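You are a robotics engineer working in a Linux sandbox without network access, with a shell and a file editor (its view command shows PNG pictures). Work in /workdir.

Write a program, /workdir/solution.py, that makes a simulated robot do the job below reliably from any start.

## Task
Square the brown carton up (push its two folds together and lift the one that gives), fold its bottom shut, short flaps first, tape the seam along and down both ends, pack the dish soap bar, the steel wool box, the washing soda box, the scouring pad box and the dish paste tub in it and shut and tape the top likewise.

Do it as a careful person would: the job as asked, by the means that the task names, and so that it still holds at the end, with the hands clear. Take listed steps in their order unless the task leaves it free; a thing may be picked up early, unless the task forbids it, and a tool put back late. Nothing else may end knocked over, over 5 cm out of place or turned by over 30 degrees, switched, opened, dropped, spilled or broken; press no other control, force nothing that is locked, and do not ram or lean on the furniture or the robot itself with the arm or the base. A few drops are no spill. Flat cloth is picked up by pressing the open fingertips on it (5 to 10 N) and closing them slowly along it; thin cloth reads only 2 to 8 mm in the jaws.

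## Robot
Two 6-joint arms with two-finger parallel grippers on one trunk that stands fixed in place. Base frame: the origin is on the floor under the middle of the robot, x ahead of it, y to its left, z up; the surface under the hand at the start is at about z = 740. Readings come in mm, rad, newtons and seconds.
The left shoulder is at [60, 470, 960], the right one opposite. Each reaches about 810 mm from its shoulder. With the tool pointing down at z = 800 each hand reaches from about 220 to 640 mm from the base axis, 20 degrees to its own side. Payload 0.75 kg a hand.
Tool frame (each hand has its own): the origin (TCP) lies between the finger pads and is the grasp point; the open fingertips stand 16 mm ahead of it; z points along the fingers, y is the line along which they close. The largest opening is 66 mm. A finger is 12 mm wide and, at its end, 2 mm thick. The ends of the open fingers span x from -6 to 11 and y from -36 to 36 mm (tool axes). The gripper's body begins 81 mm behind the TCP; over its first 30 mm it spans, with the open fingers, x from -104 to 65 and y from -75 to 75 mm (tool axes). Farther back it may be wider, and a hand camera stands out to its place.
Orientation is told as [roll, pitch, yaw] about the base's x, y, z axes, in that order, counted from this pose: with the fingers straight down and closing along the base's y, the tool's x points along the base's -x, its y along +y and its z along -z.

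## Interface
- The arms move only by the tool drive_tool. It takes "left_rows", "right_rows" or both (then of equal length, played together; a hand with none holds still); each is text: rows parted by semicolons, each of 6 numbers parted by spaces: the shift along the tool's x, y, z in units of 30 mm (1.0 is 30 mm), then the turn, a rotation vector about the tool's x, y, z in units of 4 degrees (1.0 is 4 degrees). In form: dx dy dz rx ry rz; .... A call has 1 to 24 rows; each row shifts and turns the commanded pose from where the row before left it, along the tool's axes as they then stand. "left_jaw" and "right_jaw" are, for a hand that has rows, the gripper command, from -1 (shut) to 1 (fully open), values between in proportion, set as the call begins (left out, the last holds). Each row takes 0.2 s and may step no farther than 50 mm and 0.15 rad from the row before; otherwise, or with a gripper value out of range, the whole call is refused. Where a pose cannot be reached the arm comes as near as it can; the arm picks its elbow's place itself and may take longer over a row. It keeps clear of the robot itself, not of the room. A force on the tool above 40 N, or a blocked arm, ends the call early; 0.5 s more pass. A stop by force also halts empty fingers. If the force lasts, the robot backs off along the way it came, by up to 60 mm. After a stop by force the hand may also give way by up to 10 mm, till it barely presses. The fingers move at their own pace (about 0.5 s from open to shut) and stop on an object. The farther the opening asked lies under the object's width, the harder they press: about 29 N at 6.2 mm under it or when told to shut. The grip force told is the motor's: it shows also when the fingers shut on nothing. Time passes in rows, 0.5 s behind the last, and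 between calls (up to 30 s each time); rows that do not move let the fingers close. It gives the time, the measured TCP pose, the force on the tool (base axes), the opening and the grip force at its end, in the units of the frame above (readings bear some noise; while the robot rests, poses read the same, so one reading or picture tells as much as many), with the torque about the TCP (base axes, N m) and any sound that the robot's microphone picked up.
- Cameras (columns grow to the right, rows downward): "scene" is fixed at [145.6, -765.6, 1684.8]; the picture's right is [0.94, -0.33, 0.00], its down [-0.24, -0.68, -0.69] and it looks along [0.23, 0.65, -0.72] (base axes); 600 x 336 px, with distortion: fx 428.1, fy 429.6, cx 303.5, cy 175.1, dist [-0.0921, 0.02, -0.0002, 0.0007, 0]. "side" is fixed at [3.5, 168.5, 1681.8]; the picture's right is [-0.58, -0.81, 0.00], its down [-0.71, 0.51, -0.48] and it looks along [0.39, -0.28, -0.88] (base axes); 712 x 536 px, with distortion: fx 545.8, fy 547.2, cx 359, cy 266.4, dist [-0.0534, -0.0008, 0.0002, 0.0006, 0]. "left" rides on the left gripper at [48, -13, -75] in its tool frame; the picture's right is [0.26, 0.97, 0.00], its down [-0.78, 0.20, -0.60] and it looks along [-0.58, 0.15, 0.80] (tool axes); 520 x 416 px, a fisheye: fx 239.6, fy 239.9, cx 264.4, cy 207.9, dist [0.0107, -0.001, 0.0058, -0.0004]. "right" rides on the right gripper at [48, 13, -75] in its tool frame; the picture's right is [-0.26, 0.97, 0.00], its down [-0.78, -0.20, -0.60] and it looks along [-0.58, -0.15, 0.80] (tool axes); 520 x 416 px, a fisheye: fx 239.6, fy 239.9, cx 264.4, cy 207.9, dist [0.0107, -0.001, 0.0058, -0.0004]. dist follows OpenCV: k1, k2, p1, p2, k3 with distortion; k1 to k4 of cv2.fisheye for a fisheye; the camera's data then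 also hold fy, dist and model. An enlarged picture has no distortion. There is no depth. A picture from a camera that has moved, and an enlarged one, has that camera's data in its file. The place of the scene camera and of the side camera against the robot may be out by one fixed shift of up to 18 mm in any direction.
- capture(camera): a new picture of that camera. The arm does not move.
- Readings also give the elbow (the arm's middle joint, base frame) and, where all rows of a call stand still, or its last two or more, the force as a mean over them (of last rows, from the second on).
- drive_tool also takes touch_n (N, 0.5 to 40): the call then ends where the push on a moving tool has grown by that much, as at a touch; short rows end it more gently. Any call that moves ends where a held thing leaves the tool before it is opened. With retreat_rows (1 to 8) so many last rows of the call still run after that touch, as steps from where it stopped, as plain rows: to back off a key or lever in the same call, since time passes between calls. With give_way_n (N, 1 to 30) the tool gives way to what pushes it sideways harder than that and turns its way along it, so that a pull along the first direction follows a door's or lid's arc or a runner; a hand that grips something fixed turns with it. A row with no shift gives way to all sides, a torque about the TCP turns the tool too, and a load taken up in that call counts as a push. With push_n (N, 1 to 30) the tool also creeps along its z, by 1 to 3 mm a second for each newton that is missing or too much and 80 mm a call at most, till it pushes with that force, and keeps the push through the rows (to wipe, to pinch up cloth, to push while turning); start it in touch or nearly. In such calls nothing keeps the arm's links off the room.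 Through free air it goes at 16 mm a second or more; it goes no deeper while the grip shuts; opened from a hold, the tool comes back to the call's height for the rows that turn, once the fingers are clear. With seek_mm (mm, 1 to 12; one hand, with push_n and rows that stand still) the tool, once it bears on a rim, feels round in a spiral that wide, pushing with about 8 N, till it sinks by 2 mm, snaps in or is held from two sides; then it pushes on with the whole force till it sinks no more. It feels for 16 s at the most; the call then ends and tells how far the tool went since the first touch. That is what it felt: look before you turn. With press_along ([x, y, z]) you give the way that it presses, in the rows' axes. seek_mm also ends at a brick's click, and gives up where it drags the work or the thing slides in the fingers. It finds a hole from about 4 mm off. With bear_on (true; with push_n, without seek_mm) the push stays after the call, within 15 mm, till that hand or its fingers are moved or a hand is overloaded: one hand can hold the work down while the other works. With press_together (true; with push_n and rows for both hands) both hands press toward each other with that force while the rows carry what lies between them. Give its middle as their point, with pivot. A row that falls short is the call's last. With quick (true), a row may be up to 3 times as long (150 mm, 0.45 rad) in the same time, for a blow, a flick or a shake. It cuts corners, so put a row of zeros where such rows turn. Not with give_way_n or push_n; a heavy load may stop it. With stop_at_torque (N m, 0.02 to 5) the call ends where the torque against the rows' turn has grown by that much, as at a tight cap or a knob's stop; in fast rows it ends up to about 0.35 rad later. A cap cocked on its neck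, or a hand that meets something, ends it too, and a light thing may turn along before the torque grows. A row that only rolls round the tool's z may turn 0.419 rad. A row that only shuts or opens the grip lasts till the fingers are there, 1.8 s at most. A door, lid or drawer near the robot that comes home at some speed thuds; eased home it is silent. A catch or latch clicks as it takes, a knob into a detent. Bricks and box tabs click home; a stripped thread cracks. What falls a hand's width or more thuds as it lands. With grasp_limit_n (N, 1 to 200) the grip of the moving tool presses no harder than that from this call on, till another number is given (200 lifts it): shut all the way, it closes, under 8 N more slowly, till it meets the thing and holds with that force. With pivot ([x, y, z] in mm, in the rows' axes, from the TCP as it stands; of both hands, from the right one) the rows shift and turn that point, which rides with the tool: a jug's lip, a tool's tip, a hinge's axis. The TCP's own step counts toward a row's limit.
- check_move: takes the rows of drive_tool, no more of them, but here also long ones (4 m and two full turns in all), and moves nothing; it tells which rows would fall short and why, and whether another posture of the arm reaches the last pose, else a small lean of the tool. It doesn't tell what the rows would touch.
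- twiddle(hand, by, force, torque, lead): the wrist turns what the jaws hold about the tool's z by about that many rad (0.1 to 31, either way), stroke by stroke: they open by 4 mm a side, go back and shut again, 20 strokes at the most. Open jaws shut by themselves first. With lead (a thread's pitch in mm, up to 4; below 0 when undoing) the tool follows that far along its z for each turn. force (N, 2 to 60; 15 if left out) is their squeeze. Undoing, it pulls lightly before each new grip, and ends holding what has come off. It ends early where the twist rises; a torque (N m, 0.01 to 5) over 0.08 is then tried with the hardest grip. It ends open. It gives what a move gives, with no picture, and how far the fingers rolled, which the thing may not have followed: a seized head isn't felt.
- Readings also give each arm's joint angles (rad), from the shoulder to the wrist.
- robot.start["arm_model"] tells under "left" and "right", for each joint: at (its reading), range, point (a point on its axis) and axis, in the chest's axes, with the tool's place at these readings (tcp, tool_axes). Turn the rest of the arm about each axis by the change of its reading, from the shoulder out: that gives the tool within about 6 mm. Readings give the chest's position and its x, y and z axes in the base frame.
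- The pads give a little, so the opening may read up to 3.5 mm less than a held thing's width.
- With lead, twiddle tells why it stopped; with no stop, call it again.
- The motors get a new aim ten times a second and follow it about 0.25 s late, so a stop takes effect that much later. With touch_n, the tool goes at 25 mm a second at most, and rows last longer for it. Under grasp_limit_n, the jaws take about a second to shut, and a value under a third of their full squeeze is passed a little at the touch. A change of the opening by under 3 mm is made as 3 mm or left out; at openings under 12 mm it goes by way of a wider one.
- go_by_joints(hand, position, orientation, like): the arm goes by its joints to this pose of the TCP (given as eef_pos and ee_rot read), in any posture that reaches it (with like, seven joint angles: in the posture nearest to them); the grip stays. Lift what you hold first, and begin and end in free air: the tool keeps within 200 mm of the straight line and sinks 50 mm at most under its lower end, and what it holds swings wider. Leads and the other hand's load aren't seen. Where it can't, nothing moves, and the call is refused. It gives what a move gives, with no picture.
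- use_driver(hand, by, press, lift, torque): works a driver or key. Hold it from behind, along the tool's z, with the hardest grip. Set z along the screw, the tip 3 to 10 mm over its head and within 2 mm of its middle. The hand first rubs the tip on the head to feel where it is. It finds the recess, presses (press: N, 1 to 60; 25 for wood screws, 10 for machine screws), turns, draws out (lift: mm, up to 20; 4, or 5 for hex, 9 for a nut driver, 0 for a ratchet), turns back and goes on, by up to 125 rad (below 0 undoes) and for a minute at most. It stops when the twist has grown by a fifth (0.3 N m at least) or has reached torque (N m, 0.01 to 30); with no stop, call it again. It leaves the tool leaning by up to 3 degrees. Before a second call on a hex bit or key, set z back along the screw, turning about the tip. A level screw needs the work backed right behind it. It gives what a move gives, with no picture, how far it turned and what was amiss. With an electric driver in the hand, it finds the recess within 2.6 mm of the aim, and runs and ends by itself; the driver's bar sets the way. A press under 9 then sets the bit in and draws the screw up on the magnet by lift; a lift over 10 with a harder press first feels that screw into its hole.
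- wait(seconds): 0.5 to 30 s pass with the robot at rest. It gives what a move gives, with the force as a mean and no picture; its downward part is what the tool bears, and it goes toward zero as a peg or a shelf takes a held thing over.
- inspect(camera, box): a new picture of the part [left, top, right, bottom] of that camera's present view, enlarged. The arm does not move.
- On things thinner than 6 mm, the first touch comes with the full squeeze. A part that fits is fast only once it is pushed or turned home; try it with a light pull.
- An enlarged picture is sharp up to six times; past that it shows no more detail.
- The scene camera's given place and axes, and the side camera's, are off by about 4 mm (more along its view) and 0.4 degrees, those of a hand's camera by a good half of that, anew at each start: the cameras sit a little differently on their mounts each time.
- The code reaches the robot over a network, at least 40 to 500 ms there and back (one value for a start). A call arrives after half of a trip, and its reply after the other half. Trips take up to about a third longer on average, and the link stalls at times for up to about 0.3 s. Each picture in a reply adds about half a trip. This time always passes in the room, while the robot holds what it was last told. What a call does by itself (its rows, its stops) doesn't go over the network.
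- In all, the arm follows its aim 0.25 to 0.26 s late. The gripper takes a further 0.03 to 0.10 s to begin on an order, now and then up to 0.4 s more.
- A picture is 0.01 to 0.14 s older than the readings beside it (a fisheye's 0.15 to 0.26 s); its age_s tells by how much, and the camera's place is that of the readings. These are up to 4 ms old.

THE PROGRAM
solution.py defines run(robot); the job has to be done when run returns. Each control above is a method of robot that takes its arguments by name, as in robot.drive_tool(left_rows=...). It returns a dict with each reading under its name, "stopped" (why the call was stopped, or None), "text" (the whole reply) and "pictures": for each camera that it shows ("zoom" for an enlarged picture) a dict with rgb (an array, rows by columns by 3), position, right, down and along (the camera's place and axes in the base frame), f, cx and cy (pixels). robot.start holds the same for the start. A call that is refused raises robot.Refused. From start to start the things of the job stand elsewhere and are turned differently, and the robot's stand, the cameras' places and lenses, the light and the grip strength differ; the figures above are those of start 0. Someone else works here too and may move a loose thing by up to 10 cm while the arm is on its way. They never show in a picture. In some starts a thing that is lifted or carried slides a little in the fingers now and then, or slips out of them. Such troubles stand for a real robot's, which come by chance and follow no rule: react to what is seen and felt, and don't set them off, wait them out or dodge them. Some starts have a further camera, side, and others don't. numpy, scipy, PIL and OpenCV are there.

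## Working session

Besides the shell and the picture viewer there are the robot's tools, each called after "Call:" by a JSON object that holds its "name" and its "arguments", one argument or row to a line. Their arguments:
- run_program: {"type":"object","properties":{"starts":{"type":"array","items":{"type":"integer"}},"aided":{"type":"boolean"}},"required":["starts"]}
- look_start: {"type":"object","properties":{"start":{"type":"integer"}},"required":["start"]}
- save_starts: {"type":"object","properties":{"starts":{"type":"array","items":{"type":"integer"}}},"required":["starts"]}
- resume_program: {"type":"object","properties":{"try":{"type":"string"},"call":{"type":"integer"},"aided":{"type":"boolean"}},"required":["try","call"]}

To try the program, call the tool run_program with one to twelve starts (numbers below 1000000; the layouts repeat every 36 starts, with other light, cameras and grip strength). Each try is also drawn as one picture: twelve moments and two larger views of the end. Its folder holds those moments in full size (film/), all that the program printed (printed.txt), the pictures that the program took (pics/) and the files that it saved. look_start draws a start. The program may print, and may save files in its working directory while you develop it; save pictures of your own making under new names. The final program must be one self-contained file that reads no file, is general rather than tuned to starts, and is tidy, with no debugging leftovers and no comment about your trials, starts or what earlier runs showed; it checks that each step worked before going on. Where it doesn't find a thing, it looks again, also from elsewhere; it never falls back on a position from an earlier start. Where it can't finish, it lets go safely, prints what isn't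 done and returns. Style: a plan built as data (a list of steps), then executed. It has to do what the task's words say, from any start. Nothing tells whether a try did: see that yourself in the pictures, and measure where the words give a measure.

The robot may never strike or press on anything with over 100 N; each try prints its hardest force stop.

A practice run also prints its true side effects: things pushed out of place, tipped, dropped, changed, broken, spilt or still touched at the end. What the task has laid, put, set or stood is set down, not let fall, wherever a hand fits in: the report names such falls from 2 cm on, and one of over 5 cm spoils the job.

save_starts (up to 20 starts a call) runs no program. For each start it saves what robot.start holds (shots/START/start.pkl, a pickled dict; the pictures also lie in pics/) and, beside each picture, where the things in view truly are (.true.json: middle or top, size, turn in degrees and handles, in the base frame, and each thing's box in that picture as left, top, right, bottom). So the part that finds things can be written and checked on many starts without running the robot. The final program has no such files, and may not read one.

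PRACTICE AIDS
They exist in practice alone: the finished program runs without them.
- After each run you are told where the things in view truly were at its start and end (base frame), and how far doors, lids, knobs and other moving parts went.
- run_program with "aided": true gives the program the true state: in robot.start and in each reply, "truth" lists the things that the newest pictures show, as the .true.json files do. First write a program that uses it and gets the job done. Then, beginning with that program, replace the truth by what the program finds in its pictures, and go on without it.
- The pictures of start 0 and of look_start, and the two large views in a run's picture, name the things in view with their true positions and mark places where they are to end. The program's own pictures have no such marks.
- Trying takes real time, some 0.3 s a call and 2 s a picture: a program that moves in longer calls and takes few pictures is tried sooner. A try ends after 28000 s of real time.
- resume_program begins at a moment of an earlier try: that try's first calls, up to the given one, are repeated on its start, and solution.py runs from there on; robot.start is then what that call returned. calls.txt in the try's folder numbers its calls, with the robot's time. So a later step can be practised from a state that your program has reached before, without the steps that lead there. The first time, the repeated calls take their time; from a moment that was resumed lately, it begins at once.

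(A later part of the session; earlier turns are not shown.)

```bash
cd /workdir && cat src/m_job.py
```

```text
# ---------------------------------------------------------------- the carton
# The carton is a Spot headed along its seam, toward its left end; its across points to the near side.

PLUS_EDGE, MINUS_EDGE = vec(9, 0, 16), vec(-3, 0, 16)  # the two corners of a fingertip
HOLD_DOWN = 12                                         # N; a fingertip that presses much harder digs into the board


class Job:
    """What is known about the table as the work goes on."""

    def __init__(self, robot):
        self.rig = Rig(robot)
        self.eyes = Eyes(self.rig)
        self.box = self.hinge = self.gun = self.gun_home = None
        self.fold, self.flaps, self.taped, self.goods, self.packed = 0, UPRIGHT, False, {}, []
        self.held = None                               # how the gun sits in the right hand
        self.put_down = None                           # how to be rid of what the right hand carries

    def flat_place(self):
        return Spot(vec(max(408, self.eyes.table_near + 110), self.eyes.table_left - 202), 90)

    def station(self, yaw, x=345):
        """Where the standing carton is worked on: well on the table, and as near the arms as that allows."""
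        beyond = max(0, self.eyes.table_near + 70 - x)
        return Spot(vec(x + beyond, 10 - 0.3 * beyond), yaw)

    def taping_place(self):
        """Placed and turned so, the carton has its whole seam within reach of the gun."""
        beyond = max(0, self.eyes.table_near - 296)
        return Spot(vec(345 + beyond, 10 - 0.15 * beyond), 137 - 0.15 * beyond)

    def lane(self):
        """The carton's seam, headed the way the tape is laid; its across points to the far side."""
        return Spot(self.box.centre, self.box.yaw - 180)

    def see_box(self, guess, *variants, hands=HANDS):
        self.box, self.flaps = self.eyes.standing(guess, self.hinge, variants, hands)

    def see_box_again(self):
        """Find the carton in whatever state a step that failed has left it."""
        if self.hinge:
            self.see_box(self.box, self.flaps, UPRIGHT, (0, 89, 0, 89), (0, 89, 50, 89), (50, 89, 50, 89), SHUT)
        elif self.box:
            self.box, self.fold = self.eyes.tube(self.box, (2, 20, 40, 65, 90))

    def bulk(self, goods):
        """The room taken by the carton, the gun and those goods on the table."""
        box = standing_carton(self.hinge, UPRIGHT) if self.hinge else lying_carton(2)
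        return (solids(box, self.box) + solids(gun_bulk(), self.gun)
                + [solid for good in goods for solid in solids(good.shape(), self.goods[good])])

    def note(self, tag, **where):
        pass


def survey(job):
    job.box, job.gun = job.eyes.survey()
    job.gun_home = job.gun


def slide_box(job, goal, top, newtons):
    """Slide the carton to the goal under a fingertip of each hand."""
    rig, start = job.rig, job.box

    def press(share, lift, force=0):
        def stage(side):
            here, ahead = (start.toward(goal, part).at(side * 88, 0, top + lift) for part in (share, share + 0.1))
            drag = 0.35 * capped(ahead - here, 1) * (share > 0)
            out = start.toward(goal, 0.5).at(side * 88, 0, 0) - at_height(rig.arms[HANDS[side < 0]].shoulder, 0)
            near = np.interp(np.linalg.norm(out), [380, 500], [1, 0])
            return way(here, pointing(side * (35 * near - 50), 60 + 22 * near), force * (drag - Z))
        return stage

    rig.both(press(0, 120), press(0, 25), jaws={"left": 0, "right": 0})
    rig.both(press(0, 2), press(0, -2, newtons), step=10, hold=1)
    rig.both(*[press(share, -2, newtons) for share in np.linspace(0.1, 1, 6)], step=10, hold=2)
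    short = {hand: at_height(capped(rig.lag(hand), 12), 0) for hand in HANDS}
    rig.move(*[[shifted(rig.aim(hand), -short[hand])] for hand in HANDS], step=5, hold=1)
    rig.both(press(1, 10), press(1, 60), step=20)


def line_up(job):
    """Bring the flat carton to where both hands can get at its folds."""
    goal = job.flat_place()
    job.box = job.eyes.flat_carton(job.box)
    for _ in range(4):
        if job.box.near(goal, 8, 3):
            return
        slide_box(job, goal, TABLE + 10, 8)
        job.box = job.eyes.flat_carton(goal)
    raise Trouble("the flat carton will not lie straight")


def leaning(flat, degrees):
    return tool_frame(flat.along * sin(degrees) - Z * cos(degrees), flat.across)


def left_fold(angle):
    """The carton is made to slide to the right as it opens, to leave the left hand room."""
    return 171 - 64 * np.clip((angle - 15) / 70, 0, 1)


def at_folds(flat, angle, leans, newtons=0, gap=0, down=0):
    """Waypoints of both hands, a corner of the fingertips at either fold, with the short walls at that angle."""
    foot = flat.at(left_fold(angle), 0, TABLE + BOARD)
    corner = foot - (200 + 142 * cos(angle)) * flat.along + 142 * sin(angle) * Z
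    bite, inward = np.interp(angle, [12, 45, 90], [1, 8, 5]) - gap, unit(foot - corner)
    left, right = np.interp(angle, [35, 75], [leans[0], 42]), np.interp(angle, [35, 90], [leans[1], 35])
    return (way(at_height(foot - bite * flat.along, TABLE + 12 * sin(left) - 2), leaning(flat, -left),
                -newtons * flat.along - (3 + newtons / 7) * Z, PLUS_EDGE),
            way(corner + bite * inward - down * Z, leaning(flat, right), newtons * inward, MINUS_EDGE))


def raise_walls(job, flat, leans, newtons):
    """Push the two folds together and lift the right one till the walls stand square."""
    rig, first = job.rig, job.fold if job.fold > 10 else -1

    def follow(angles, step):
        rig.move(*zip(*[at_folds(flat, angle, leans, np.interp(angle, [15, 45], [newtons, 2]), 0, np.interp(angle, [70, 88], [0, 18]))
                        for angle in angles]), step=step)

    def span():
        return np.linalg.norm(rig.tip("left", PLUS_EDGE) - rig.tip("right", MINUS_EDGE))

    def diagonal(angle):
        return np.hypot(200 + 140 * cos(angle), 140 * sin(angle))

    outside, proof = at_folds(flat, first, leans, gap=10 if first < 0 else 20), max(33, first + 15)
    rig.move(*[[shifted(waypoint, 160 * Z), shifted(waypoint, 45 * Z)] for waypoint in outside], jaws={"left": 50, "right": 50})
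    rig.settle(*HANDS)
    rig.move(*zip(outside), step=10, hold=1)
    try:
        rig.move(*zip(at_folds(flat, first, leans)), step=4)
        follow([first] * 2, 4)
        expected = min(span() - diagonal(first), 0) + diagonal(proof)
        job.note("squeezed")
        follow([*np.arange(first, 14, 0.6), *np.linspace(max(14, first), proof, 7)], 8)
        require(-9 < span() - expected < 6, "the fold did not give")
    except Trouble:
        job.note("no proof")
        rig.move(*zip(at_folds(flat, max(8, first), leans, gap=-4), at_folds(flat, max(8, first), leans, gap=14)), step=8)
        raise
    follow(np.linspace(proof, 88, 10), 8)
    rig.go("right", at_folds(flat, 90, leans, 0, 0, 30)[1], step=8)
    require(rig.lag("right")[2] > 15, "the walls did not come up")


def bend_creases(rig, flat):
    """While the right hand holds the carton square, the left takes over and bends it past square, so that it stays."""
    def on_top(angle, down):
        return way(flat.at(-47 - 140 * cos(angle), 0, TABLE + 7 + 140 * sin(angle) - down), leaning(flat, -28), point=MINUS_EDGE)

    foot, corner = (*rig.aim("left")[:2], NO_PUSH), at_folds(flat, 94, (42, 35))[1]
    rig.go("left", shifted(foot, 40 * flat.along + 15 * Z), shifted(foot, 150 * flat.along + 100 * Z), step=15)
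    rig.go("left", way(flat.at(240, 0, 960), leaning(flat, -28)), on_top(96, -60), on_top(96, -10))
    rig.go("left", on_top(96, 22), step=8)
    rig.go("right", shifted(corner, -12 * Z), shifted(corner, 25 * Z - 15 * flat.along), step=8)
    rig.go("right", shifted(corner, 110 * Z - 160 * flat.along))
    rig.go("left", *[on_top(*stage) for stage in ((100, 22), (110, 20), (116, 18), (124, 14), (132, 11), (138, 10))], step=6)
    rig.wait(12)
    rig.go("left", *[on_top(*stage) for stage in ((130, 4), (120, 2), (110, 0), (100, -4), (94, -10), (100, -30))], step=8)
    rig.go("left", on_top(120, -110))


def square_up(job):
    rig = job.rig
    for leans, newtons in (((16, 30), 20), ((16, 34), 19), ((14, 27), 22), ((19, 32), 17), ((15, 30), 15)):
        if job.fold > 80:
            break
        if job.fold > 10:
            flat = Spot(job.box.at(101 + 70 * cos(job.fold) - left_fold(job.fold), 0, 0), job.box.yaw)
        else:
            line_up(job)
            flat = job.box
        try:
            raise_walls(job, flat, leans, newtons)
            job.note("up")
            bend_creases(rig, flat)
        except Trouble:
            rig.move(*[[way(rig.tip(hand) + 25 * side * flat.along + 70 * Z, rig.aim(hand)[1])] for hand, side in SIDES.items()], step=12)
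            job.box, job.fold = job.eyes.tube(flat, (2, 20, 40, 65, 90))
        else:
            job.box, job.fold = job.eyes.tube(flat, (90, 65, 40, 2))
    require(job.fold > 80, "the walls do not stay square")


def stand_bottom_up(job):
    """Pinch the upper bottom flap of the lying tube, and swing it up till the tube stands."""
    rig, start, goal = job.rig, job.box, job.station(90)
    aside = np.clip(60 - start.centre[1], -40, 20)

    def pinching(share, lift=0, back=0):
        spot, rolled = start.toward(goal, share), 90 * share
        swung = turn(spot.along, rolled)
        middle = spot.at(0, 0, TABLE + HALF_WIDTH * cos(rolled) + HALF_HEIGHT * sin(rolled) + lift)
        dip = 20 * (1 - share)
        R = swung @ tool_frame(heading(spot.yaw - 118) * cos(dip) - Z * sin(dip), Z)
        return way(middle + swung @ (aside * spot.along + 96 * spot.across + 71.75 * Z) - back * R[:, 2], R)

    rig.go("left", shifted(pinching(0, 0, 50), 110 * Z), pinching(0, 0, 45), jaw=36)
    rig.settle("left")
    rig.go("left", pinching(0), step=10)
    rig.settle("left")
    rig.grip("left", 0)
    job.note("pinched")
    rig.go("left", pinching(0, 18), *[pinching(share, 18) for share in np.linspace(0.1, 1, 10)], step=14, spin=5)
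    rig.go("left", pinching(1, 4), pinching(1, -4), step=6, hold=1)
    rig.grip("left", 36)
    rig.go("left", pinching(1, 50, 15), step=15)
    job.box, job.flaps = job.eyes.standing(goal, ON_FLAPS, [UPRIGHT], HANDS)
    job.hinge = ON_FLAPS


def on_flap(hinge, out, R, angle, reach, bite=0, newtons=0):
    """A waypoint with the fingertips on the outside of a flap at that angle, that far from its hinge."""
    normal = out * cos(angle) + Z * sin(angle)
    return way(hinge + reach * (Z * cos(angle) - out * sin(angle)) + (3 - bite) * normal, R, -newtons * normal)


def on_short_flap(job, side, angle, bite=0, newtons=0, reach=36, t=0):
    out, lean = side * job.box.along, np.interp(angle, [60, 120], [25, 10])
    return on_flap(job.box.at(side * 101.75, t, job.hinge - BOARD), out,
                   tool_frame(-Z * cos(lean) - out * sin(lean), job.box.along), angle, reach, bite, newtons)


def push_short_flaps_level(job, t=0):
    def pushing(angle, bite=0, newtons=0, reach=36):
        return lambda side: on_short_flap(job, side, angle, bite, newtons, reach, t)

    job.rig.both(pushing(0, -30, reach=110), pushing(0, -15), jaws={"left": 0, "right": 0})
    job.rig.settle(*HANDS)
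    job.rig.both(pushing(0), pushing(15, 0, 3), *[pushing(angle, 0, 4) for angle in (30, 45, 60, 75, 90)], step=8, hold=1)


def fold_short_flaps(job):
    """Push both short flaps well past level, so that they spring back only to level."""
    def pushing(angle, bite=0, newtons=0):
        return lambda side: on_short_flap(job, side, angle, bite, newtons)

    push_short_flaps_level(job)
    job.rig.both(*[pushing(angle, 0, 4) for angle in (105, 120, 135)], pushing(140, 4, 10), step=8, hold=1)
    job.note("over")
    job.rig.wait(12)
    job.rig.both(*[pushing(angle, -4) for angle in (120, 100, 80)], pushing(70, -90), step=12)
    job.see_box(job.box, (0, 89, 0, 89), UPRIGHT)
    require(min(job.flaps[1::2]) > 65, "a short flap still stands")


def fold_short_flaps_on_goods(job):
    """Only the left flap has room to go past level; the right one is held down till the near long flap traps it.

    The finger wipes down that long flap toward its hinge, so that it bends the crease and does not shove the carton.
    """
    rig, box = job.rig, job.box

    def near_flap(angle, bite=0, newtons=0, reach=54):
        return on_flap(box.at(60, 71.75, job.hinge), box.across, pointing(box.yaw - 180, 55), angle, reach, bite, newtons)

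    push_short_flaps_level(job, -25)
    rig.go("right", on_short_flap(job, -1, 102, 1, 14, t=-25), step=8, hold=1)
    rig.go("left", *[on_short_flap(job, 1, angle, 0, 4, t=-25) for angle in (105, 120, 135)],
           on_short_flap(job, 1, 142, 3, 8, t=-25), step=8, hold=1)
    job.note("over")
    rig.wait(12)
    rig.go("left", *[on_short_flap(job, 1, angle, -4, t=-25) for angle in (120, 100, 80)],
           on_short_flap(job, 1, 70, -100, t=-25), step=12)
    rig.go("left", near_flap(0, -30, reach=115), near_flap(0, -18, reach=64))
    rig.settle("left")
    job.note("behind")
    wiping = [near_flap(angle, 0, 6, np.interp(angle, [0, 45], [64, 48])) for angle in (15, 30, 45, 60, 75, 88)]
    rig.go("left", near_flap(0, reach=64), *wiping, step=8, hold=1)
    job.note("trapped")
    rig.wait(6)
    rig.move([near_flap(60, -8), near_flap(45, -80)],
             [on_short_flap(job, -1, 80, -4, t=-25), on_short_flap(job, -1, 70, -100, t=-25)], step=15)
    job.see_box(box, (0, 88, 50, 88), (0, 88, 0, 88), UPRIGHT)
    require(min(job.flaps[1::2]) > 65 and job.flaps[2] > 30, "the short flaps are not trapped")


def take_far_flap(job, goal):
    """The left hand pinches the far long flap and takes the carton to the goal by it."""
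    rig, start = job.rig, job.box

    def pinching(share, z):
        spot = start.toward(goal, share)
        return way(spot.at(s, -71.75, job.hinge + z), tool_frame(-0.45 * spot.along - Z, -spot.across))

    for s in (30, 45, 60, 75):
        if rig.arms["left"].reaches(pinching(0, 40), 575):
            break
    rig.go("left", pinching(0, 95), jaw=36)
    rig.settle("left")
    rig.go("left", pinching(0, 40), step=15)
    rig.settle("left")
    rig.grip("left", 0)
    rig.go("left", *[pinching(share, 41) for share in np.linspace(0.1, 1, 10)], step=14, hold=1)
    rig.settle("left")
    job.box = goal
    job.note("turned")
    require(rig.opening("left") > 0.8, "the far flap is not in the fingers")


def let_flap_go(job):
    p, R, _ = job.rig.aim("left")
    job.rig.go("left", (p, R, NO_PUSH), jaw=36, hold=2)
    job.rig.shift("left", -65 * R[:, 2])


def bring_box(job, goal):
    for _ in range(3):
        if job.box.near(goal, 14, 6):
            return
        take_far_flap(job, goal)
        let_flap_go(job)
        job.see_box(goal, job.flaps)
    raise Trouble("the carton does not come to its place")


def on_lid(job, s, t, lift, newtons=0):
    lane = job.lane()
    return way(lane.at(s, t, job.hinge + lift), on_edge(lane.yaw - 72, 45, -1), -newtons * Z)


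def hold_lid(job, slant):
    """The left hand, holding both long flaps down, swivels on its fingertip."""
    job.rig.go("left", way(job.rig.aimed_tip("left"), on_edge(job.lane().yaw - slant, 45, -1), -HOLD_DOWN * Z), spin=4, hold=1)


def lid_is_held(job):
    return (abs(job.lane().local(job.rig.tip("left")) - vec(55, -9, job.hinge)) < (30, 18, 11)).all()


def fold_long_flaps(job):
    """Turn the carton for taping and fold its long flaps. The left hand ends up holding both down."""
    rig, goal, places = job.rig, job.taping_place(), {"left": -6, "right": -30}

    def pushing(hand, angle, bite=0, newtons=0, reach=54):
        lane, side = job.lane(), SIDES[hand]
        R = on_lid(job, 0, 0, 0)[1] if hand == "left" else pointing(lane.yaw + 90, 45)
        return on_flap(lane.at(places[hand], side * 71.75, job.hinge), side * lane.across, R, angle, reach, bite, newtons)

    def fold(start, *hands):
        rig.move(**{hand: [pushing(hand, 0, -35, reach=110), pushing(hand, start, -15)] for hand in hands}, jaws=dict.fromkeys(hands, 0))
        rig.settle(*hands)
        rig.move(**{hand: [pushing(hand, start), *[pushing(hand, angle, 0, 7) for angle in np.arange(start + 12, 80, 13)],
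                           pushing(hand, 90, 0, HOLD_DOWN + 2)] for hand in hands}, step=7, hold=1)
        job.note(hands[0] + " folded")
        require(all(abs(rig.lag(hand)[2]) < 10 for hand in hands), "a long flap does not lie flat under the finger")

    if job.taped:
        slide_shut_box(job, goal)
        rig.go("left", on_lid(job, 55, -9, 90), on_lid(job, 55, -9, 20), jaw=0)
        rig.settle("left")
        return rig.go("left", on_lid(job, 55, -9, 2), on_lid(job, 55, -9, 2, HOLD_DOWN), step=8, hold=1)
    far, _, near, _ = job.flaps
    if far < 25:
        take_far_flap(job, goal)
        rig.go("left", way(rig.aimed_tip("left") - 3 * Z, rig.aim("left")[1], -10 * Z), hold=1)
        fold(max(0, near - 10), "right")
        job.box = Spot(job.box.centre + job.box.across * (rig.lag("left") @ job.box.across), job.box.yaw)
        let_flap_go(job)
        job.see_box(job.box, (0, 90, 90, 90), hands=["left"])
        fold(0, "left")
    else:
        fold(min(far, near, 70) - 15, *HANDS)
    rig.go("left", on_lid(job, 0, 17, 8), on_lid(job, 45, 12, 9), on_lid(job, 55, -9, 9), on_lid(job, 55, -9, 2, HOLD_DOWN), step=8, hold=1)
    if not job.box.near(goal, 28, 7):
        job.box = goal
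        rig.move([on_lid(job, 55, -9, 2, HOLD_DOWN)], [pushing("right", 90, 0, HOLD_DOWN)], step=5, spin=2, hold=1)
    rig.go("right", pushing("right", 90, -14), pushing("right", 60, -90), step=15)
    hold_lid(job, 45)
    job.note("held")
    job.see_box(job.box, SHUT, (50, 89, 50, 89), hands=["right"])
    require(min(job.flaps[::2]) > 72 and lid_is_held(job), "the long flaps are not held down")


def slide_shut_box(job, goal):
    for _ in range(4):
        if job.box.near(goal, 15, 5):
            return
        slide_box(job, goal, job.hinge + BOARD, 7)
        job.see_box(goal, SHUT)
    raise Trouble("the carton does not come to its place")


def turn_over(job):
    """Squeeze the end walls between the fingertips, lift the carton and roll it half a turn."""
    rig, goal = job.rig, job.station(90, 370)
    slide_shut_box(job, goal)
    start = job.box

    def squeezing(share, lift, gap=-2, newtons=10):
        spot = start.toward(goal, share)

        def stage(side):
            R = on_edge(spot.yaw, 30)
            if side > 0:
                R = pointing(spot.yaw - 180, 0) @ about_z(np.radians(90 + 180 * share))
            return way(spot.at(side * (HALF_LENGTH + gap), 0, 828 + lift), R, -side * newtons * spot.along)
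        return stage

    def carry(*stages, **options):
        rig.both(*stages, **options)
        job.note("carried")
        require((rig.tip("left") - rig.tip("right")) @ start.along > 2 * HALF_LENGTH - 20, "the carton is not between the hands")

    rig.both(squeezing(0, 130, 40, 0), squeezing(0, 0, 15, 0), jaws={"left": 50, "right": 0})
    rig.settle(*HANDS)
    carry(squeezing(0, 0, 2, 0), squeezing(0, 0), step=5, hold=1)
    carry(squeezing(0, 40), step=10)
    carry(*[squeezing(share, 40) for share in np.linspace(0.1, 1, 10)], hold=3)
    rig.both(squeezing(1, 8), squeezing(1, -2), step=6, hold=1)
    job.hinge, job.box, job.flaps, job.taped = ON_BOTTOM, goal, UPRIGHT, False
    rig.both(squeezing(1, 0, 10, 0), squeezing(1, 20, 40, 0), squeezing(1, 150, 60, 0), step=20)
    job.see_box(goal, UPRIGHT)
```

```bash
cd /workdir && cat build.py devtail.py dry.py x.py sv.py; ls runs | tail -15
```

```text
import sys,glob,argparse
ap=argparse.ArgumentParser(); ap.add_argument('mode',nargs='?',default='dev'); ap.add_argument('-r'); ap.add_argument('-u',type=int,default=99); ap.add_argument('-f',type=int); ap.add_argument('-t',action='store_true'); ap.add_argument('-q',action='store_true'); ap.add_argument('-x'); ap.add_argument('-n',type=int,default=0); ap.add_argument('-c',default='side')
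a=ap.parse_args()
s=''.join(open(f).read() for f in sorted(glob.glob('/workdir/src/*.py')))
if a.mode=='dev':
    r=None
    if a.r: t,c=a.r.split(':'); r=glob.glob(f'/workdir/runs/{t}*/state_{c}.pkl')[0]
    s+=f'\nRESUME={r!r}; UNTIL={a.u}; FIRST={a.f}; TRUTH={a.t}; NOTES={not a.q}; NOTEFROM={a.n}; EXTRA={a.x!r}; DEVCAM={a.c!r}\n'+open('/workdir/devtail.py').read()
else:
    import re
    s=re.sub(r'\n *(self|job)\.note\(.*\)(?=\n)','',s); s=re.sub(r'\n    def note\(self.*\n        pass\n','',s)
open('/workdir/solution.py','w').write(s); compile(s,'solution.py','exec'); print(len(s.split('\n')),'lines')


# ================================================================ DEV TAIL
import pickle, json, glob, traceback
np.set_printoptions(precision=1, suppress=True, linewidth=200)
import sys
import builtins
def print(*a, loud=False, **k):
    with open('log.txt', 'a') as f: builtins.print(*a, file=f, **k)
    if loud: builtins.print(*a, **k)
CAL20 = {'left': np.radians([-.9, .5, -.5, 2.2, -.3, -3.4]), 'right': np.radians([.3, .1, 0, -.5, -.3, .2])}
_call = Rig.call
def call(s, name, **k):
    try:
        r = _call(s, name, **k)
    except s.robot.Refused as e:
        print('  REFUSED', name, e); raise
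    s.n = getattr(s, 'n', 0) + 1
    if r.get('truth'): s.truth = r['truth']; TRUTHS.append((s.n, r['truth']))
    ex = [l for l in r['text'].split('\n') if not l.startswith(('t:', 'left_', 'right_', 'chest', 'left joints', 'right joints', 'truth', 'stops so far')) and 'of its own' not in l and l != 'taken' and l.strip()]
    if ex: print(f'  [{s.n}]', ' | '.join(ex)[:400])
    return r
Rig.call = call
_play = Rig.play
def play(s, rows, jaws, options):
    for h, rs in rows.items():
        a = s.arms[h]; Q = np.array([a.aim_q] + [r[1] for r in rs]); far = max(a.stretch(*r[0][:2]) for r in rs); room = min(a.room(q) for q in Q[1:]); m = abs(Q[1:, 4]).min(); dq = abs(np.diff(Q, axis=0)).max()
        near = min(np.hypot(*(r[0][0] - a.hand * r[0][1][:, 2] - a.shoulder)[:2]) for r in rs)
        if near < 200 or far > 585 or room < 0.03 or m < 0.15 or dq > 0.45: print(f'  IKWARN #{getattr(s,"n",0)+1} {h} near {near:.0f} far {far:.0f} room {room:.2f} q4 {m:.2f} dq {dq:.2f}', np.round(min(Q[1:], key=a.room), 2).tolist())
    return _play(s, rows, jaws, options)
Rig.play = play
def _proj(c, P):
    Q = (np.asarray(P, float) - c['position']) @ np.c_[c['right'], c['down'], c['along']]; x, y = Q[..., 0] / Q[..., 2], Q[..., 1] / Q[..., 2]; k = 1 + c['dist'][0] * (x * x + y * y)
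    return np.stack([c['f'] * x * k + c['cx'], c['f'] * y * k + c['cy']], -1)
def zoomat(rig, cam, P, size, name=None):
    cam = cam if cam in rig.cams else 'scene'
    c = rig.cams[cam]; uv = _proj(c, np.array([P]))[0]; d = (np.array(P) - c['position']) @ c['along']; H, W = c['rgb'].shape[:2]
    w = min(W, max(size * c['f'] / d, W / 6)); h = w * H / W; x = np.clip(uv[0] - w / 2, 0, W - w); y = np.clip(uv[1] - h / 2, 0, H - h)
    r = rig.call('inspect', camera=cam, box=[int(v) for v in (x, y, x + w, y + h)]); cv2.imwrite(f'{rig.n:03d}_{name or cam}.png', r['pictures']['zoom']['rgb'][:, :, ::-1])
    return {t['name'].replace('brown carton ', ''): t for t in r.get('truth') or []}
def angles_of(T):
    nm = lambda n: ''.join({'left': 'L', 'right': 'R', 'front': 'F', 'back': 'K', 'top': 't', 'bottom': 'b', 'wall': 'w', 'flap': ''}.get(w, '?') for w in n.split())
    return ' '.join(f"{nm(n)}={t['now']:.0f}" for n, t in sorted(T.items(), key=lambda x: x[0].split()[-2:][0] * ('flap' in x[0]) + x[0]) if 'now' in t and (abs(t['now']) > 2.5) and not ('wall' in n and (n != 'left wall' or 86 < t['now'] < 92)))
def true_box(T):
    c = lambda n: np.array(T[n]['centre']) if n in T else None
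    F, K, L, R = c('brown carton'), c('back wall'), c('left wall'), c('right wall')
    if L is not None and R is not None: mid = (L + R) / 2
    elif F is not None and K is not None: mid = (F + K) / 2
    else: return None
    yaw = T['brown carton']['yaw'] if 'brown carton' in T else bearing(L - R)
    return mid, (yaw - 45) % 180 + 45
def goods_of(T, b):
    out = []
    for g in GOODS:
        if g.name in T and b:
            t = T[g.name]; l = Spot(b[0], b[1]).local(np.array(t['centre']))
            if abs(l[0]) < 130 and abs(l[1]) < 100: out.append(f"{g.name.split()[1]}{np.int32(l.round())} y{wrap(t['yaw'] - b[1] - 90, 180):.0f} t{t.get('tilt')}")
    return out
def note(job, tag, size=560, at=None, cam=None):
    rig = job.rig
    if not job.box or not NOTES or getattr(job, 'step', 99) < NOTEFROM: return
    T = zoomat(rig, cam or DEVCAM, job.box.at(0, 0, 850) if at is None else at, size, 'n_' + tag.replace(' ', '_')); b = true_box(T); tl = T.get('brown carton', {}).get('tilt')
    print(f'#{rig.n} {tag}:', *[f"{h[0]}{rig.tip(h)} d{rig.pose(h)[0]-rig.aim(h)[0]} F{rig.force(h).round()} w{rig.opening(h):.0f}" for h in HANDS if np.linalg.norm(rig.aim(h)[0] - PARKED[h][0]) > 1], angles_of(T), *([f'box{b[0]} {b[1]:.0f}' + (f' tilt{tl}' if tl not in (90, None) else '')] if b else []), *(goods_of(T, b) if 13 < getattr(job, 'step', 0) < 23 else []))
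    if job.held and tag.startswith('roll '):
        lane = job.lane(); L = lambda v: np.array([v @ lane.along, v @ lane.across, v[2]]); p, R = rig.pose('right'); o, A = job.held; u = R @ A[:, 0]
        print(f'      rigid{lane.local(p+R@(o+A@ROLLER))-job.hinge*Z} lean {np.degrees(np.arctan2(-u@lane.along,-u[2])):.0f} F{L(rig.force("right"))} M{L(np.array(rig.now["right_moment"]))*100} w{rig.opening("right")*10:.0f}')
    return T
Job.note = note
Rig.note = lambda s, *f: print('   rig', s.n, *f)
def eyenote(s, tag, views, *facts):
    print(f'   eyes #{s.rig.n} {tag}:', *[np.round(f, 2).tolist() for f in facts])
    if SAVE:
        for v in views:
            if not hasattr(v, 'saved'): v.saved = len(VIEWS); VIEWS.append(dict(hand=v.arm.name, angles=v.angles, pic=v.lens, table=v.table, errors=v.arm.errors))
        FINDS.append((tag, s.rig.n, [v.saved for v in views], facts)); pickle.dump(dict(views=VIEWS, finds=FINDS, truth=TRUTHS, start=s.rig.begin), open('seen.pkl', 'wb'))
Eyes.note = eyenote
VIEWS, FINDS, TRUTHS, SAVE = [], [], [], True
def dump(job, index):
    rig = job.rig
    pickle.dump(dict(index=index, job={k: v for k, v in job.__dict__.items() if k not in ('rig', 'eyes', 'put_down')}, rig={k: v for k, v in rig.__dict__.items() if k not in ('robot',)},
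                     eyes={k: v for k, v in job.eyes.__dict__.items() if k != 'rig'}), open(f'state_{rig.n}.pkl', 'wb'))
class _U(pickle.Unpickler):
    def find_class(s, m, n): return globals()[n] if n in globals() and isinstance(globals()[n], type) and not m.startswith('numpy') else super().find_class(m, n)
import types
_m = types.ModuleType('devsol'); sys.modules['devsol'] = _m
for _n, _c in list(globals().items()):
    if isinstance(_c, type) and _c.__module__ == Rig.__module__ and _c is not Rig: _c.__module__ = 'devsol'; setattr(_m, _n, _c)
def run(robot):
    first = 0
    if RESUME:
        st = _U(open(RESUME, 'rb')).load(); first = st['index']
        job = Job.__new__(Job); job.rig = Rig.__new__(Rig); job.eyes = Eyes.__new__(Eyes)
        job.__dict__.update(st['job']); job.rig.__dict__.update(st['rig']); job.eyes.__dict__.update(st['eyes']); job.rig.robot = robot; job.put_down = None; job.packed = [g for g in GOODS if g.name in [k.name for k in job.packed]]; job.eyes.rig = job.rig
        job.goods = {next(g for g in GOODS if g.name == k.name): v for k, v in job.goods.items()}
        job.__dict__.setdefault('taped', st["index"] in (10, 11, 12, 25, 26, 27))
        if 'left_eef_pos' in robot.start: job.rig.now = robot.start
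    else:
        job = Job(robot); job.rig.n = 0; job.rig.cams = dict(robot.start['pictures']); job.rig.begin = {k: v for k, v in robot.start.items() if k != 'pictures'}
    if FIRST is not None: first = FIRST
    if EXTRA: return exec(open(EXTRA).read(), dict(globals(), job=job, rig=job.rig))
    def wrapped(index, step):
        def action(job, *arguments):
            job.step = index
            try:
                step.action(job, *arguments)
            except Trouble as e:
                print('TROUBLE in', index, step.label, ':', e, f'call {job.rig.n} t={job.rig.now["t"]:.0f}'); job.note('trouble'); raise
            except Exception:
                print('TROUBLE', traceback.format_exc(), loud=True); raise
            dump(job, index + 1); print(f'== {index} {step.label} done at call {job.rig.n} t={job.rig.now["t"]:.0f}')
        return Step(step.label, action, *step.arguments, back=min(step.back, index - first), needed=step.needed)
    undone = carry_out(job, [wrapped(i, step) for i, step in enumerate(PLAN) if first <= i <= UNTIL])
    print('undone:', [step.label for step in undone][:3], loud=True)
"""offline dry run: python3 dry.py [layouts...]  (-v: all warnings; -s a:b step range to report)"""
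import sys,os
exec(open('/workdir/off.py').read())
from collections import defaultdict
L=pickle.load(open('/workdir/layouts.pkl','rb')); ST=pickle.load(open('/workdir/shots/20/start.pkl','rb'))
def box_pts(x0,x1,y0,y1,d0,d1,sp=12):
    ax=[np.linspace(a,b,max(2,int(abs(b-a)/sp)+1)) for a,b in ((x0,x1),(y0,y1),(16-d0,16-d1))]; P=np.stack(np.meshgrid(*ax),-1).reshape(-1,3)
    on=sum((P[:,i]==ax[i][0])|(P[:,i]==ax[i][-1]) for i in range(3)); return P[on>=2] if sp<20 else P[on>=1]
PARTS={'rail':box_pts(-30,30,-75,75,92,120),'bigcam':box_pts(-104,-60,-22,22,108,155),'cam':box_pts(45,65,-24,24,88,108),'body':box_pts(-30,30,-30,30,120,230,20)}
def depth(P,prism):
    ring,other=prism; cap=np.cross(ring[1]-ring[0],ring[2]-ring[1]); n=np.vstack([np.cross(np.roll(ring,-1,axis=0)-ring,other-ring),cap,cap]); a=np.vstack([ring,ring[0],other[0]])
    n*=np.sign(((a-(ring+other).mean(0)/2)*n).sum(1))[:,None]; n/=np.linalg.norm(n,axis=1)[:,None]; d=P@n.T-(a*n).sum(1); return np.where(d.max(1)>0,np.linalg.norm(np.maximum(d,0),axis=1) if len(n)==6 else d.max(1),d.max(1)).min()
def index(arm,q,gunat,wt):
    p,R,pts,ax=arm.chain(q); S,E,Wr=pts[0],pts[2],pts[3]; r=lambda P:(P-S)@heading(np.degrees(q[0]))/1000
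    return 9.81*(0.793*r(S+(E-S)*0.68)+0.322*r(E+(Wr-E)*.35)+0.415*r(E+(Wr-E)*.84)+.115*r(Wr+40*R[:,2])+.45*r(Wr+95*R[:,2])+.17*r(Wr+150*R[:,2]))+wt*r(gunat)
class World: pass
class DryRig(Rig):
    def __init__(s):
        s.arms={h:Arm(h,ST) for h in HANDS}; s.now=dict(ST); s.t=0; s.jaw={h:66 for h in HANDS}; s.sounds=''; s.width=None
        for h in HANDS: Rig.take_over(s,h)
    def angles(s,h): return s.arms[h].aim_q if s.arms[h].aim_q is not None else Rig.angles(s,h)
    def lag(s,h): return vec(0,0,20*(W.step==3))
    def opening(s,h): return max(s.jaw[h],s.width or 2) if W.label.startswith(('pack','clear')) else 22
    def tip(s,h,point=TIP): return Rig.tip(s,h,point)
    def wait(s,t): s.t+=t
    def settle(s,*h,**k): s.t+=1.2
    def play(s,rows,jaws,options):
        n=len(next(iter(rows.values()))); s.t+=n*.2+.8*-(-n//24); s.jaw.update(jaws); s.sounds='rip rip'; import inspect as I; line=next(f'{f.filename.split("/")[-1][0]}{f.lineno}' for f in I.stack(0) if f.filename.split('/')[-1][0] in 'mnog')
        for i in range(n):
            for h in rows:
                a=s.arms[h]; w,q,a.way=rows[h][i]; dq=abs(q-a.aim_q).max(); a.aim_q=q; a.push=w[2]; p,R=w[:2]; wr=p-a.hand*R[:,2]-a.shoulder
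                for k,v in (('far',580-np.linalg.norm(wr)),('near',np.hypot(*wr[:2])-190),('room',(a.room(q)-.02)*100),('q4',(abs(q[4])-(.27 if W.job.held else .12))*100),('dq',(.5-dq)*100)): warn(h[0],k+(str(np.argmin(np.minimum(q-a.limits[:,0],a.limits[:,1]-q))) if k=='room' else ''),v,line)
            if 'right' in rows and s.arms['right'].way[1]<0 and s.arms['right'].push[2]>2.5-9*bool(W.job.held):
                a=s.arms['right']; p,R=s.aim('right')[:2]; hd=W.job.held; warn('r','lift',(11.3-index(a,a.aim_q,p+R@(hd[0]+hd[1]@GUN_WEIGHT_AT) if hd else p+R@TIP,5 if hd else a.push[2]+.5))*10,line)
            if CLEAR and (i%2==0 or i==n-1): s.clear(rows,line)
        return True
    def clear(s,hands,line):
        j=W.job; obs={'beam':[block(vec(60,0,796),vec(200,1200,76))],'table':[block(vec(W.near+400,W.left-600,720),vec(800,1200,40))]}
        if j.gun and not j.held: obs['gun']=solids(gun_bulk()[:2],j.gun); obs['leaf']=[block(vec(W.hub[0]+135,W.hub[1]-30,900),vec(60,420,320))]
        if j.hinge and W.label not in ('turn the carton over',): obs['box']=solids(standing_carton(j.hinge,W.flaps(j)),j.box)
        obs['goods']=[b for g,sp in j.goods.items() for b in solids(g.shape(),sp)]
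        cl={}
        for h in HANDS: p,R=s.aim(h)[:2]; cl[h]={k:p+P@R.T for k,P in PARTS.items()}
        if j.held:
            p,R=s.aim('right')[:2]; 
            if 'down' not in W.label: cl['right']['roll']=p+(j.held[0]+corners_of(gun_bulk()[:1])@j.held[1].T)@R.T
        for h in hands:
            for k,P in cl[h].items():
                c=P.mean(0)
                for name,S in obs.items():
                    for b in S:
                        if (np.maximum(b.min((0,1))-P.max(0),P.min(0)-b.max((0,1)))).max()<8: warn(h[0],k+'-'+name,depth(P,b)-4,line)
        A,B=(np.concatenate(list(cl[h].values())+[s.tip(h)[None]]) for h in HANDS)
        if np.linalg.norm(A.mean(0)-B.mean(0))<400:
            from scipy.spatial import cKDTree; d,n1,n2=min((cKDTree(P).query(Q)[0].min(),a,b) for a,P in [*cl['left'].items(),('tip',s.tip('left')[None])] for b,Q in [*cl['right'].items(),('tip',s.tip('right')[None])]); warn('b',f'hands-{n1}-{n2}',d-25,line)
def warn(h,k,v,line):
    if v<0:
        key=(W.step,h,k,line); W.warn[key]=min(W.warn.get(key,0),v)
class DryEyes(Eyes):
    def picture(s,h): s.rig.t+=.2; return None
    def survey(s):
        s.from_aside(HANDS)
        for h in HANDS: s.look(h,WORK_AREA,ALL_ROUND); s.look(h,GUN_AREA,((25,45,250),(0,50,330))); s.rig.park(h)
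        s.table_near,s.table_left=W.near,W.left; s.rig.t+=13; f=W.lay['flat']; return Spot(f[:2],f[2]),Spot(W.hub,W.lay['gunyaw'])
    def fit(s,views,model,colours,guess,*a): s.rig.t+=1.5; return 1,guess
    def tape_gaps(s,*a): return 0
    def held_gun(s,o,a): return o,a
    def goods(s,wanted,others,above=860):
        for x in (-130,120): s.look('right',GOODS_AREA+x*X,((0,70,300),(-40,55,280)),above)
        s.rig.t+=10; out={g:Spot(W.lay['goods'][g.name][:2],W.lay['goods'][g.name][2]) for g in wanted}
        s.bare=BARE[W.l] if W.l in BARE else (MAP[...,0]>W.near)&(MAP[...,1]<W.left)&(MAP[...,1]>-440+W.left-325)&~covered(others+[block(vec(W.near+205,W.left-655,750),vec(215,215,10)),block(vec(W.hub[0]+200,0,750),vec(170,2000,10))]+[b for g,sp in out.items() for b in solids(g.shape(),sp)],MAP)
        return out
    def still_shows(s,*a): return True
    def good(s,good,guess,others): s.look('right',guess.at(0,0,770),[(-25,58,220)],880); s.rig.width=good.size[1]-1; return guess
BARE=pickle.load(open('/workdir/bare.pkl','rb')); W=World(); exec(os.environ.get('SET','')); CLEAR='-q' not in sys.argv
def flaps(j):
    if 'long' in W.label: return (90,90,90,90) if W.ops.get('folds') else (0,90,j.flaps[2],90)
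    return (0,90,j.flaps[2] if 'top' not in W.label else 50,90) if 'short' in W.label else j.flaps
W.flaps=flaps
def traced(name):
    f=globals()[name]
    def g(*a,**k): W.ops[name]=W.ops.get(name,0)+1; W.log.append(name); return f(*a,**k)
    globals()[name]=g
for n in ('swing_handle','slide_gun','take_far_flap','drag','set_down'): traced(n)
Job.note=lambda j,tag,**k: W.ops.__setitem__('folds',1) if tag=='right folded' else None
def dry(lay,lo=0,hi=99,times=False):
    W.lay=L[lay]; W.hub=np.array(L[lay]['hub'])+[16,0]*0 if False else np.array(L[lay]['hub'],float); W.near,W.left=EDGES[lay]; W.warn={}; W.log=[]
    j=W.job=Job.__new__(Job); j.rig=DryRig(); j.eyes=DryEyes(j.rig); j.box=j.hinge=j.gun=j.gun_home=j.held=None; j.flaps=UPRIGHT; j.goods={}; j.fold=0; j.taped=False; j.packed=[]; j.put_down=None; W.l=lay; info=[]
    global CLEAR; want='-q' not in sys.argv
    for W.step,st in enumerate(PLAN):
        W.label,f,a=st.label,st.action,st.arguments
        if W.step>hi: break
        W.ops={}; t=j.rig.t; CLEAR=want and W.step>=lo
        try: f(j,*a)
        except Trouble as e: info.append(f'TROUBLE{W.step} {e}')
        if times: print(W.step,W.label,round(j.rig.t-t))
        if 0: info.append(f'box{W.step}={np.int32(j.box.centre[:2])},{j.box.yaw:.0f}')
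        if W.step==2: W.area=work_area(j); W.after=dict(j.goods); info+=['STAYS '+g.name for g,sp in j.goods.items() if covered(W.area,corners_of(solids(g.shape(),sp))).any()]
        if W.step==6: info.append(f'ready={np.int32(j.gun.centre[:2]-W.hub)},{j.gun.yaw:.0f}')
        info+=[f'{W.step}:{k[:7]}'+(f'x{v}' if v>1 else '') for k,v in W.ops.items() if k!='folds' and (W.step,k) not in ((6,'swing_handle'),(7,'take_far_flap'),(22,'take_far_flap'),(27,'swing_handle'),(13,'take_far_flap'),(19,'take_far_flap'))or v>1]
    return j,info,{k:v for k,v in W.warn.items() if k[0]>=lo}
EDGES=pickle.load(open('/workdir/edges.pkl','rb'))
if __name__=='__main__':
    a=[x for x in sys.argv[1:] if not x.startswith('-') and ':' not in x]; lo,hi=next((map(int,x.split(':')) for x in sys.argv[1:] if ':' in x),(0,99)); lays=list(map(int,a)) or range(36)
    def one(l):
        j,info,w=dry(l,lo,hi,'-t' in sys.argv); return l,j.rig.t,info,w
    import multiprocessing as mp; ALL=defaultdict(dict)
    for l,t,info,w in mp.Pool(2).imap(one,lays) if len(lays)>1 else map(one,lays):
        if '-i' in sys.argv or any('TROUBLE' in x or 'STAYS' in x for x in info): print(l,f't={t:.0f}',*info)
        for k,v in w.items(): ALL[k[:3]].setdefault(l,[0,set()]); ALL[k[:3]][l][0]=min(ALL[k[:3]][l][0],v); ALL[k[:3]][l][1].add(k[3])
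    for k,d in sorted(ALL.items()):
        o=sorted(d,key=lambda l:d[l][0]); print(*k,f'n={len(d)}',' '.join(f'{l}:{d[l][0]:.0f}' for l in o[:4]),','.join(sorted(set().union(*[v[1] for v in d.values()]))))
exec(open('/workdir/sv.py').read())
import time
ims=[]
for run,lo,hi in (('076_start1395',573,589),('076_start1050',746,762)):
    d,arms,V=seen(run); idx=sorted({i for t,n,vs,f in d['finds'] if lo<=n<=hi for i in vs}); vs=[V[i] for i in idx]
    print([v.arm.name for v in vs])
    for shape in (upright_gun(),lying_gun()):
        t=time.time(); pose,sc=search(vs,shape,'red',vec(600,-60,62),220,range(-60,61,12),12)
        pose,sc2=search(vs,shape,'red',pose,20,range(-8,9,4),5)
        val,share,count=refine(vs,lambda v:placed(shape,v),'red',pose,vec(20,20,10)); print(run,pose.round(),round(sc,2),val.round(1),round(share,2),count,round(time.time()-t,1))
        if shape[0][...,2].max()>800: best=val
    for v in vs[:6]:
        im=v.lens['rgb'][:,:,::-1].copy(); B=placed(upright_gun(),best); pr,sh,out=outline(B,v.eye,6)
        for p in v.project(between(corners_of(B),pr,sh)): cv2.circle(im,tuple(int(x) for x in p),1,(255,255,0),-1)
        ims.append(im)
cv2.imwrite('v/a.png',cv2.resize(np.vstack([np.hstack(ims[i:i+4]) for i in range(0,len(ims)//4*4,4)]),None,fx=.75,fy=.75))
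# offline access to a run's seen.pkl
exec(open('/workdir/off.py').read())
def seen(run):
    d=pickle.load(open(glob.glob(f'/workdir/runs/{run}*/seen.pkl')[0],'rb')); arms={h:Arm(h,d['start']) for h in HANDS}; V=[]
    for v in d['views']: arms[v['hand']].set_errors(v['errors'])
    for v in d['views']:
        w=View(arms[v['hand']],v['angles'],v['pic']); w.balance(v['table'][:2],np.exp(v['table'][2]/1.2)-8); V.append(w)
    return d,arms,V
073_start972
074_start955
075_start810
076_start1011
076_start1050
076_start1087
076_start1127
076_start1164
076_start1204
076_start1241
076_start1283
076_start1321
076_start1358
076_start1395
076_start1432
```

View /workdir/v/a.png

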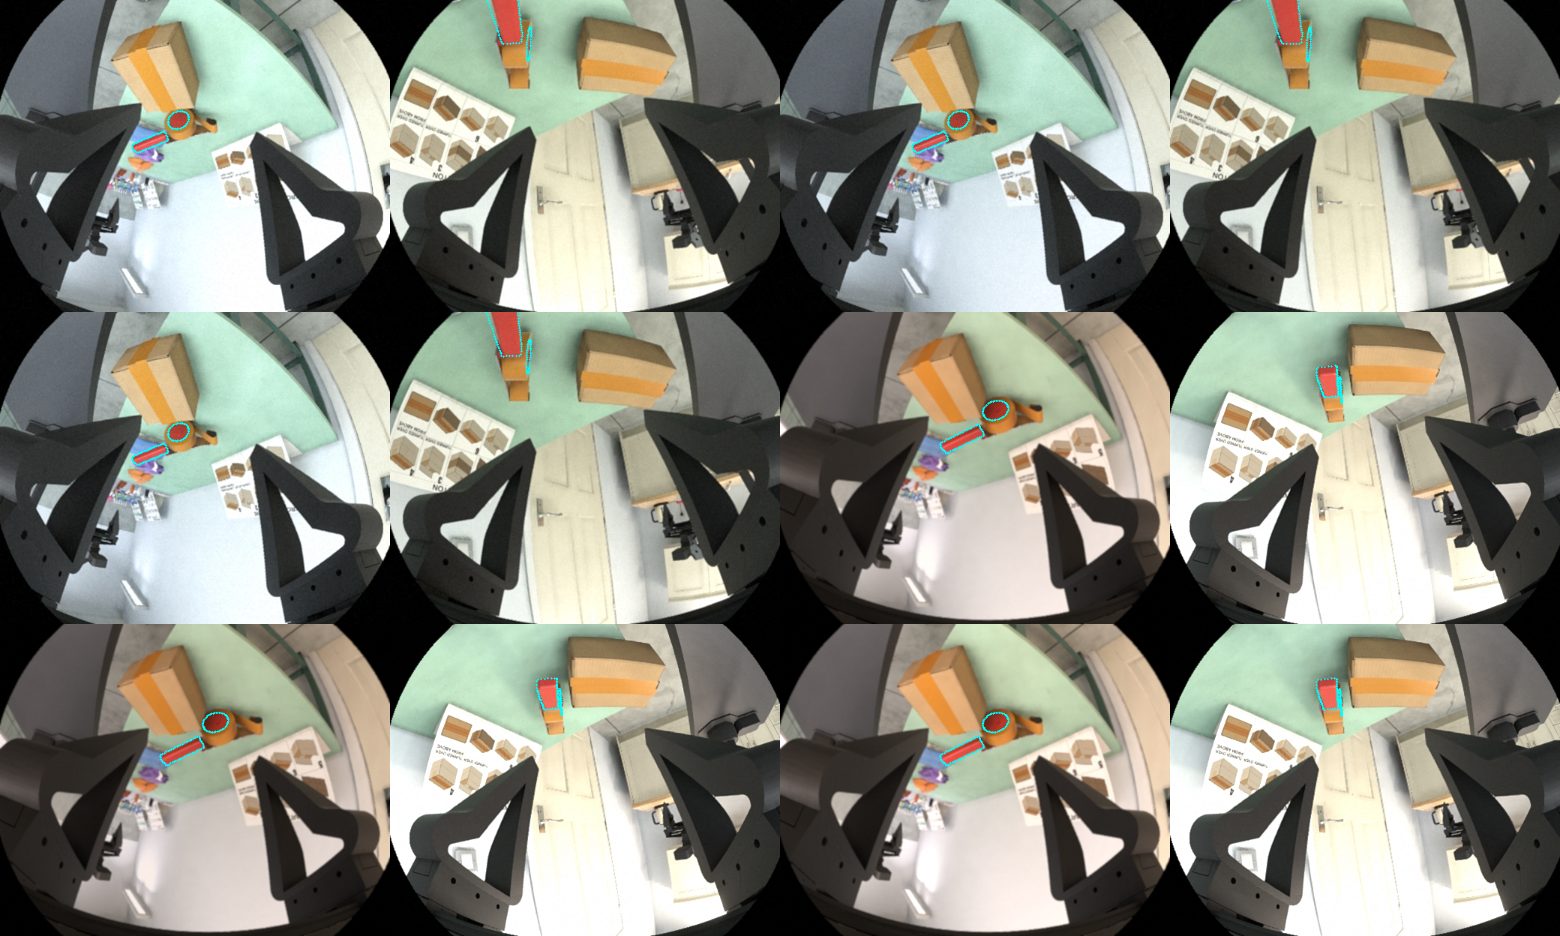

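```bash
cd /workdir && cat ed.py; ls runs/076_start1395 | head -50; ls runs/076_start1395/film; tail -30 runs/076_start1395/log.txt | cut -c1-260
```

```text
def sub(path,a,b,n=1):
    path='/workdir/'+{'a':'src/a_geometry.py','b':'src/b_arms.py','c':'src/c_rig.py','d':'src/d_shapes.py','e':'src/e_views.py','f':'src/f_calibrate.py','g':'src/g_eyes.py','m':'src/m_job.py','n':'src/n_gun.py','o':'src/o_pack.py','z':'src/z_plan.py'}.get(path,path)
    s=open(path).read(); assert s.count(a)>=1,(path,a); assert n!=1 or s.count(a)==1,('many',a); open(path,'w').write(s.replace(a,b))
056_n_taken.png
061_n_set_down.png
083_n_squeezed.png
088_n_up.png
108_n_pinched.png
122_n_over.png
136_n_swung.png
147_n_gripped.png
165_n_turned.png
170_n_right_folded.png
177_n_left_folded.png
181_n_held.png
192_n_gripped.png
207_n_plumb_46.png
211_n_roll_-133_-66.png
215_n_roll_-88_-45.png
217_n_roll_-88_-10.png
219_n_roll_-95_26.png
222_n_roll_-45_12.png
226_n_roll_35_12.png
229_n_roll_108_12.png
231_n_roll_136_-12.png
236_n_roll_106_-14.png
238_n_roll_106_-47.png
241_n_roll_215_-20.png
275_n_carried.png
277_n_carried.png
280_n_carried.png
296_n_turned.png
311_n_taken.png
320_n_down.png
322_n_let_go.png
349_n_taken.png
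356_n_down.png
358_n_let_go.png
371_n_taken.png
380_n_down.png
382_n_let_go.png
393_n_taken.png
400_n_down.png
402_n_let_go.png
415_n_taken.png
423_n_down.png
425_n_let_go.png
437_n_turned.png
450_n_over.png
457_n_behind.png
459_n_trapped.png
475_n_turned.png
482_n_right_folded.png
00_0s.png
01_41s.png
02_86s.png
03_149s.png
04_210s.png
05_300s.png
06_462s.png
07_637s.png
08_826s.png
09_965s.png
10_1133s.png
11_1266s.png
== 25 lay the tape gun down after the top done at call 574 t=1210
   eyes #576 fit: [344.86, 13.45, 135.48, 84.59, 89.57, 88.55, 89.97, 87.24, 0.0, 0.0] 0.96 359
   eyes #581 tape: [0.57, 0.5, 0.51]
   eyes #581 tape: [0.29, 0.22, 0.22]
   eyes #581 tape: [0.52, 0.51, 0.52, 0.52, 0.53, 0.52, 0.55, 0.54, 0.54, 0.51]
== 26 see the top taped without gaps done at call 581 t=1221
   eyes #583 fit: [581.7, -28.59, 73.8] 0.0 0
   eyes #583 fit: [469.34, -140.95, 101.8] 0.0 0
   eyes #588 fit: [581.8, -6.4, 52.65] 0.04 8
   eyes #588 fit: [522.83, -64.65, 60.48] 0.11 14
TROUBLE in 27 put the tape gun back : the tape gun was not found call 588 t=1234
#589 trouble: Lb=90 Kt=90 Ft=90 Lt=90 Rt=90 box[346.  16. 792.] 136
Could not put the tape gun back: the tape gun was not found
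   eyes #591 fit: [344.75, 13.47, 135.49, 84.05, 89.08, 88.05, 89.98, 87.26, 0.0, 0.0] 0.98 357
   eyes #593 fit: [581.7, -28.59, 73.8] 0.0 0
   eyes #593 fit: [469.34, -140.95, 101.8] 0.0 0
   eyes #598 fit: [581.95, -6.0, 52.71] 0.04 8
   eyes #598 fit: [522.59, -64.39, 60.75] 0.12 15
TROUBLE in 27 put the tape gun back : the tape gun was not found call 598 t=1249
#599 trouble: Lb=90 Kt=90 Ft=90 Lt=90 Rt=90 box[346.  16. 792.] 136
Could not put the tape gun back: the tape gun was not found
   eyes #601 fit: [344.75, 13.59, 135.49, 83.84, 88.62, 86.42, 89.98, 87.32, 0.0, 0.0] 0.97 356
   eyes #603 fit: [581.7, -28.59, 73.8] 0.0 0
   eyes #603 fit: [469.34, -140.95, 101.8] 0.0 0
   eyes #608 fit: [581.42, -2.39, 53.53] 0.04 7
   eyes #608 fit: [522.11, -64.69, 60.98] 0.13 15
TROUBLE in 27 put the tape gun back : the tape gun was not found call 608 t=1265
#609 trouble: Lb=90 Kt=90 Ft=90 Lt=90 Rt=90 box[346.  16. 792.] 136
Could not put the tape gun back: the tape gun was not found
undone: ['put the tape gun back']
```

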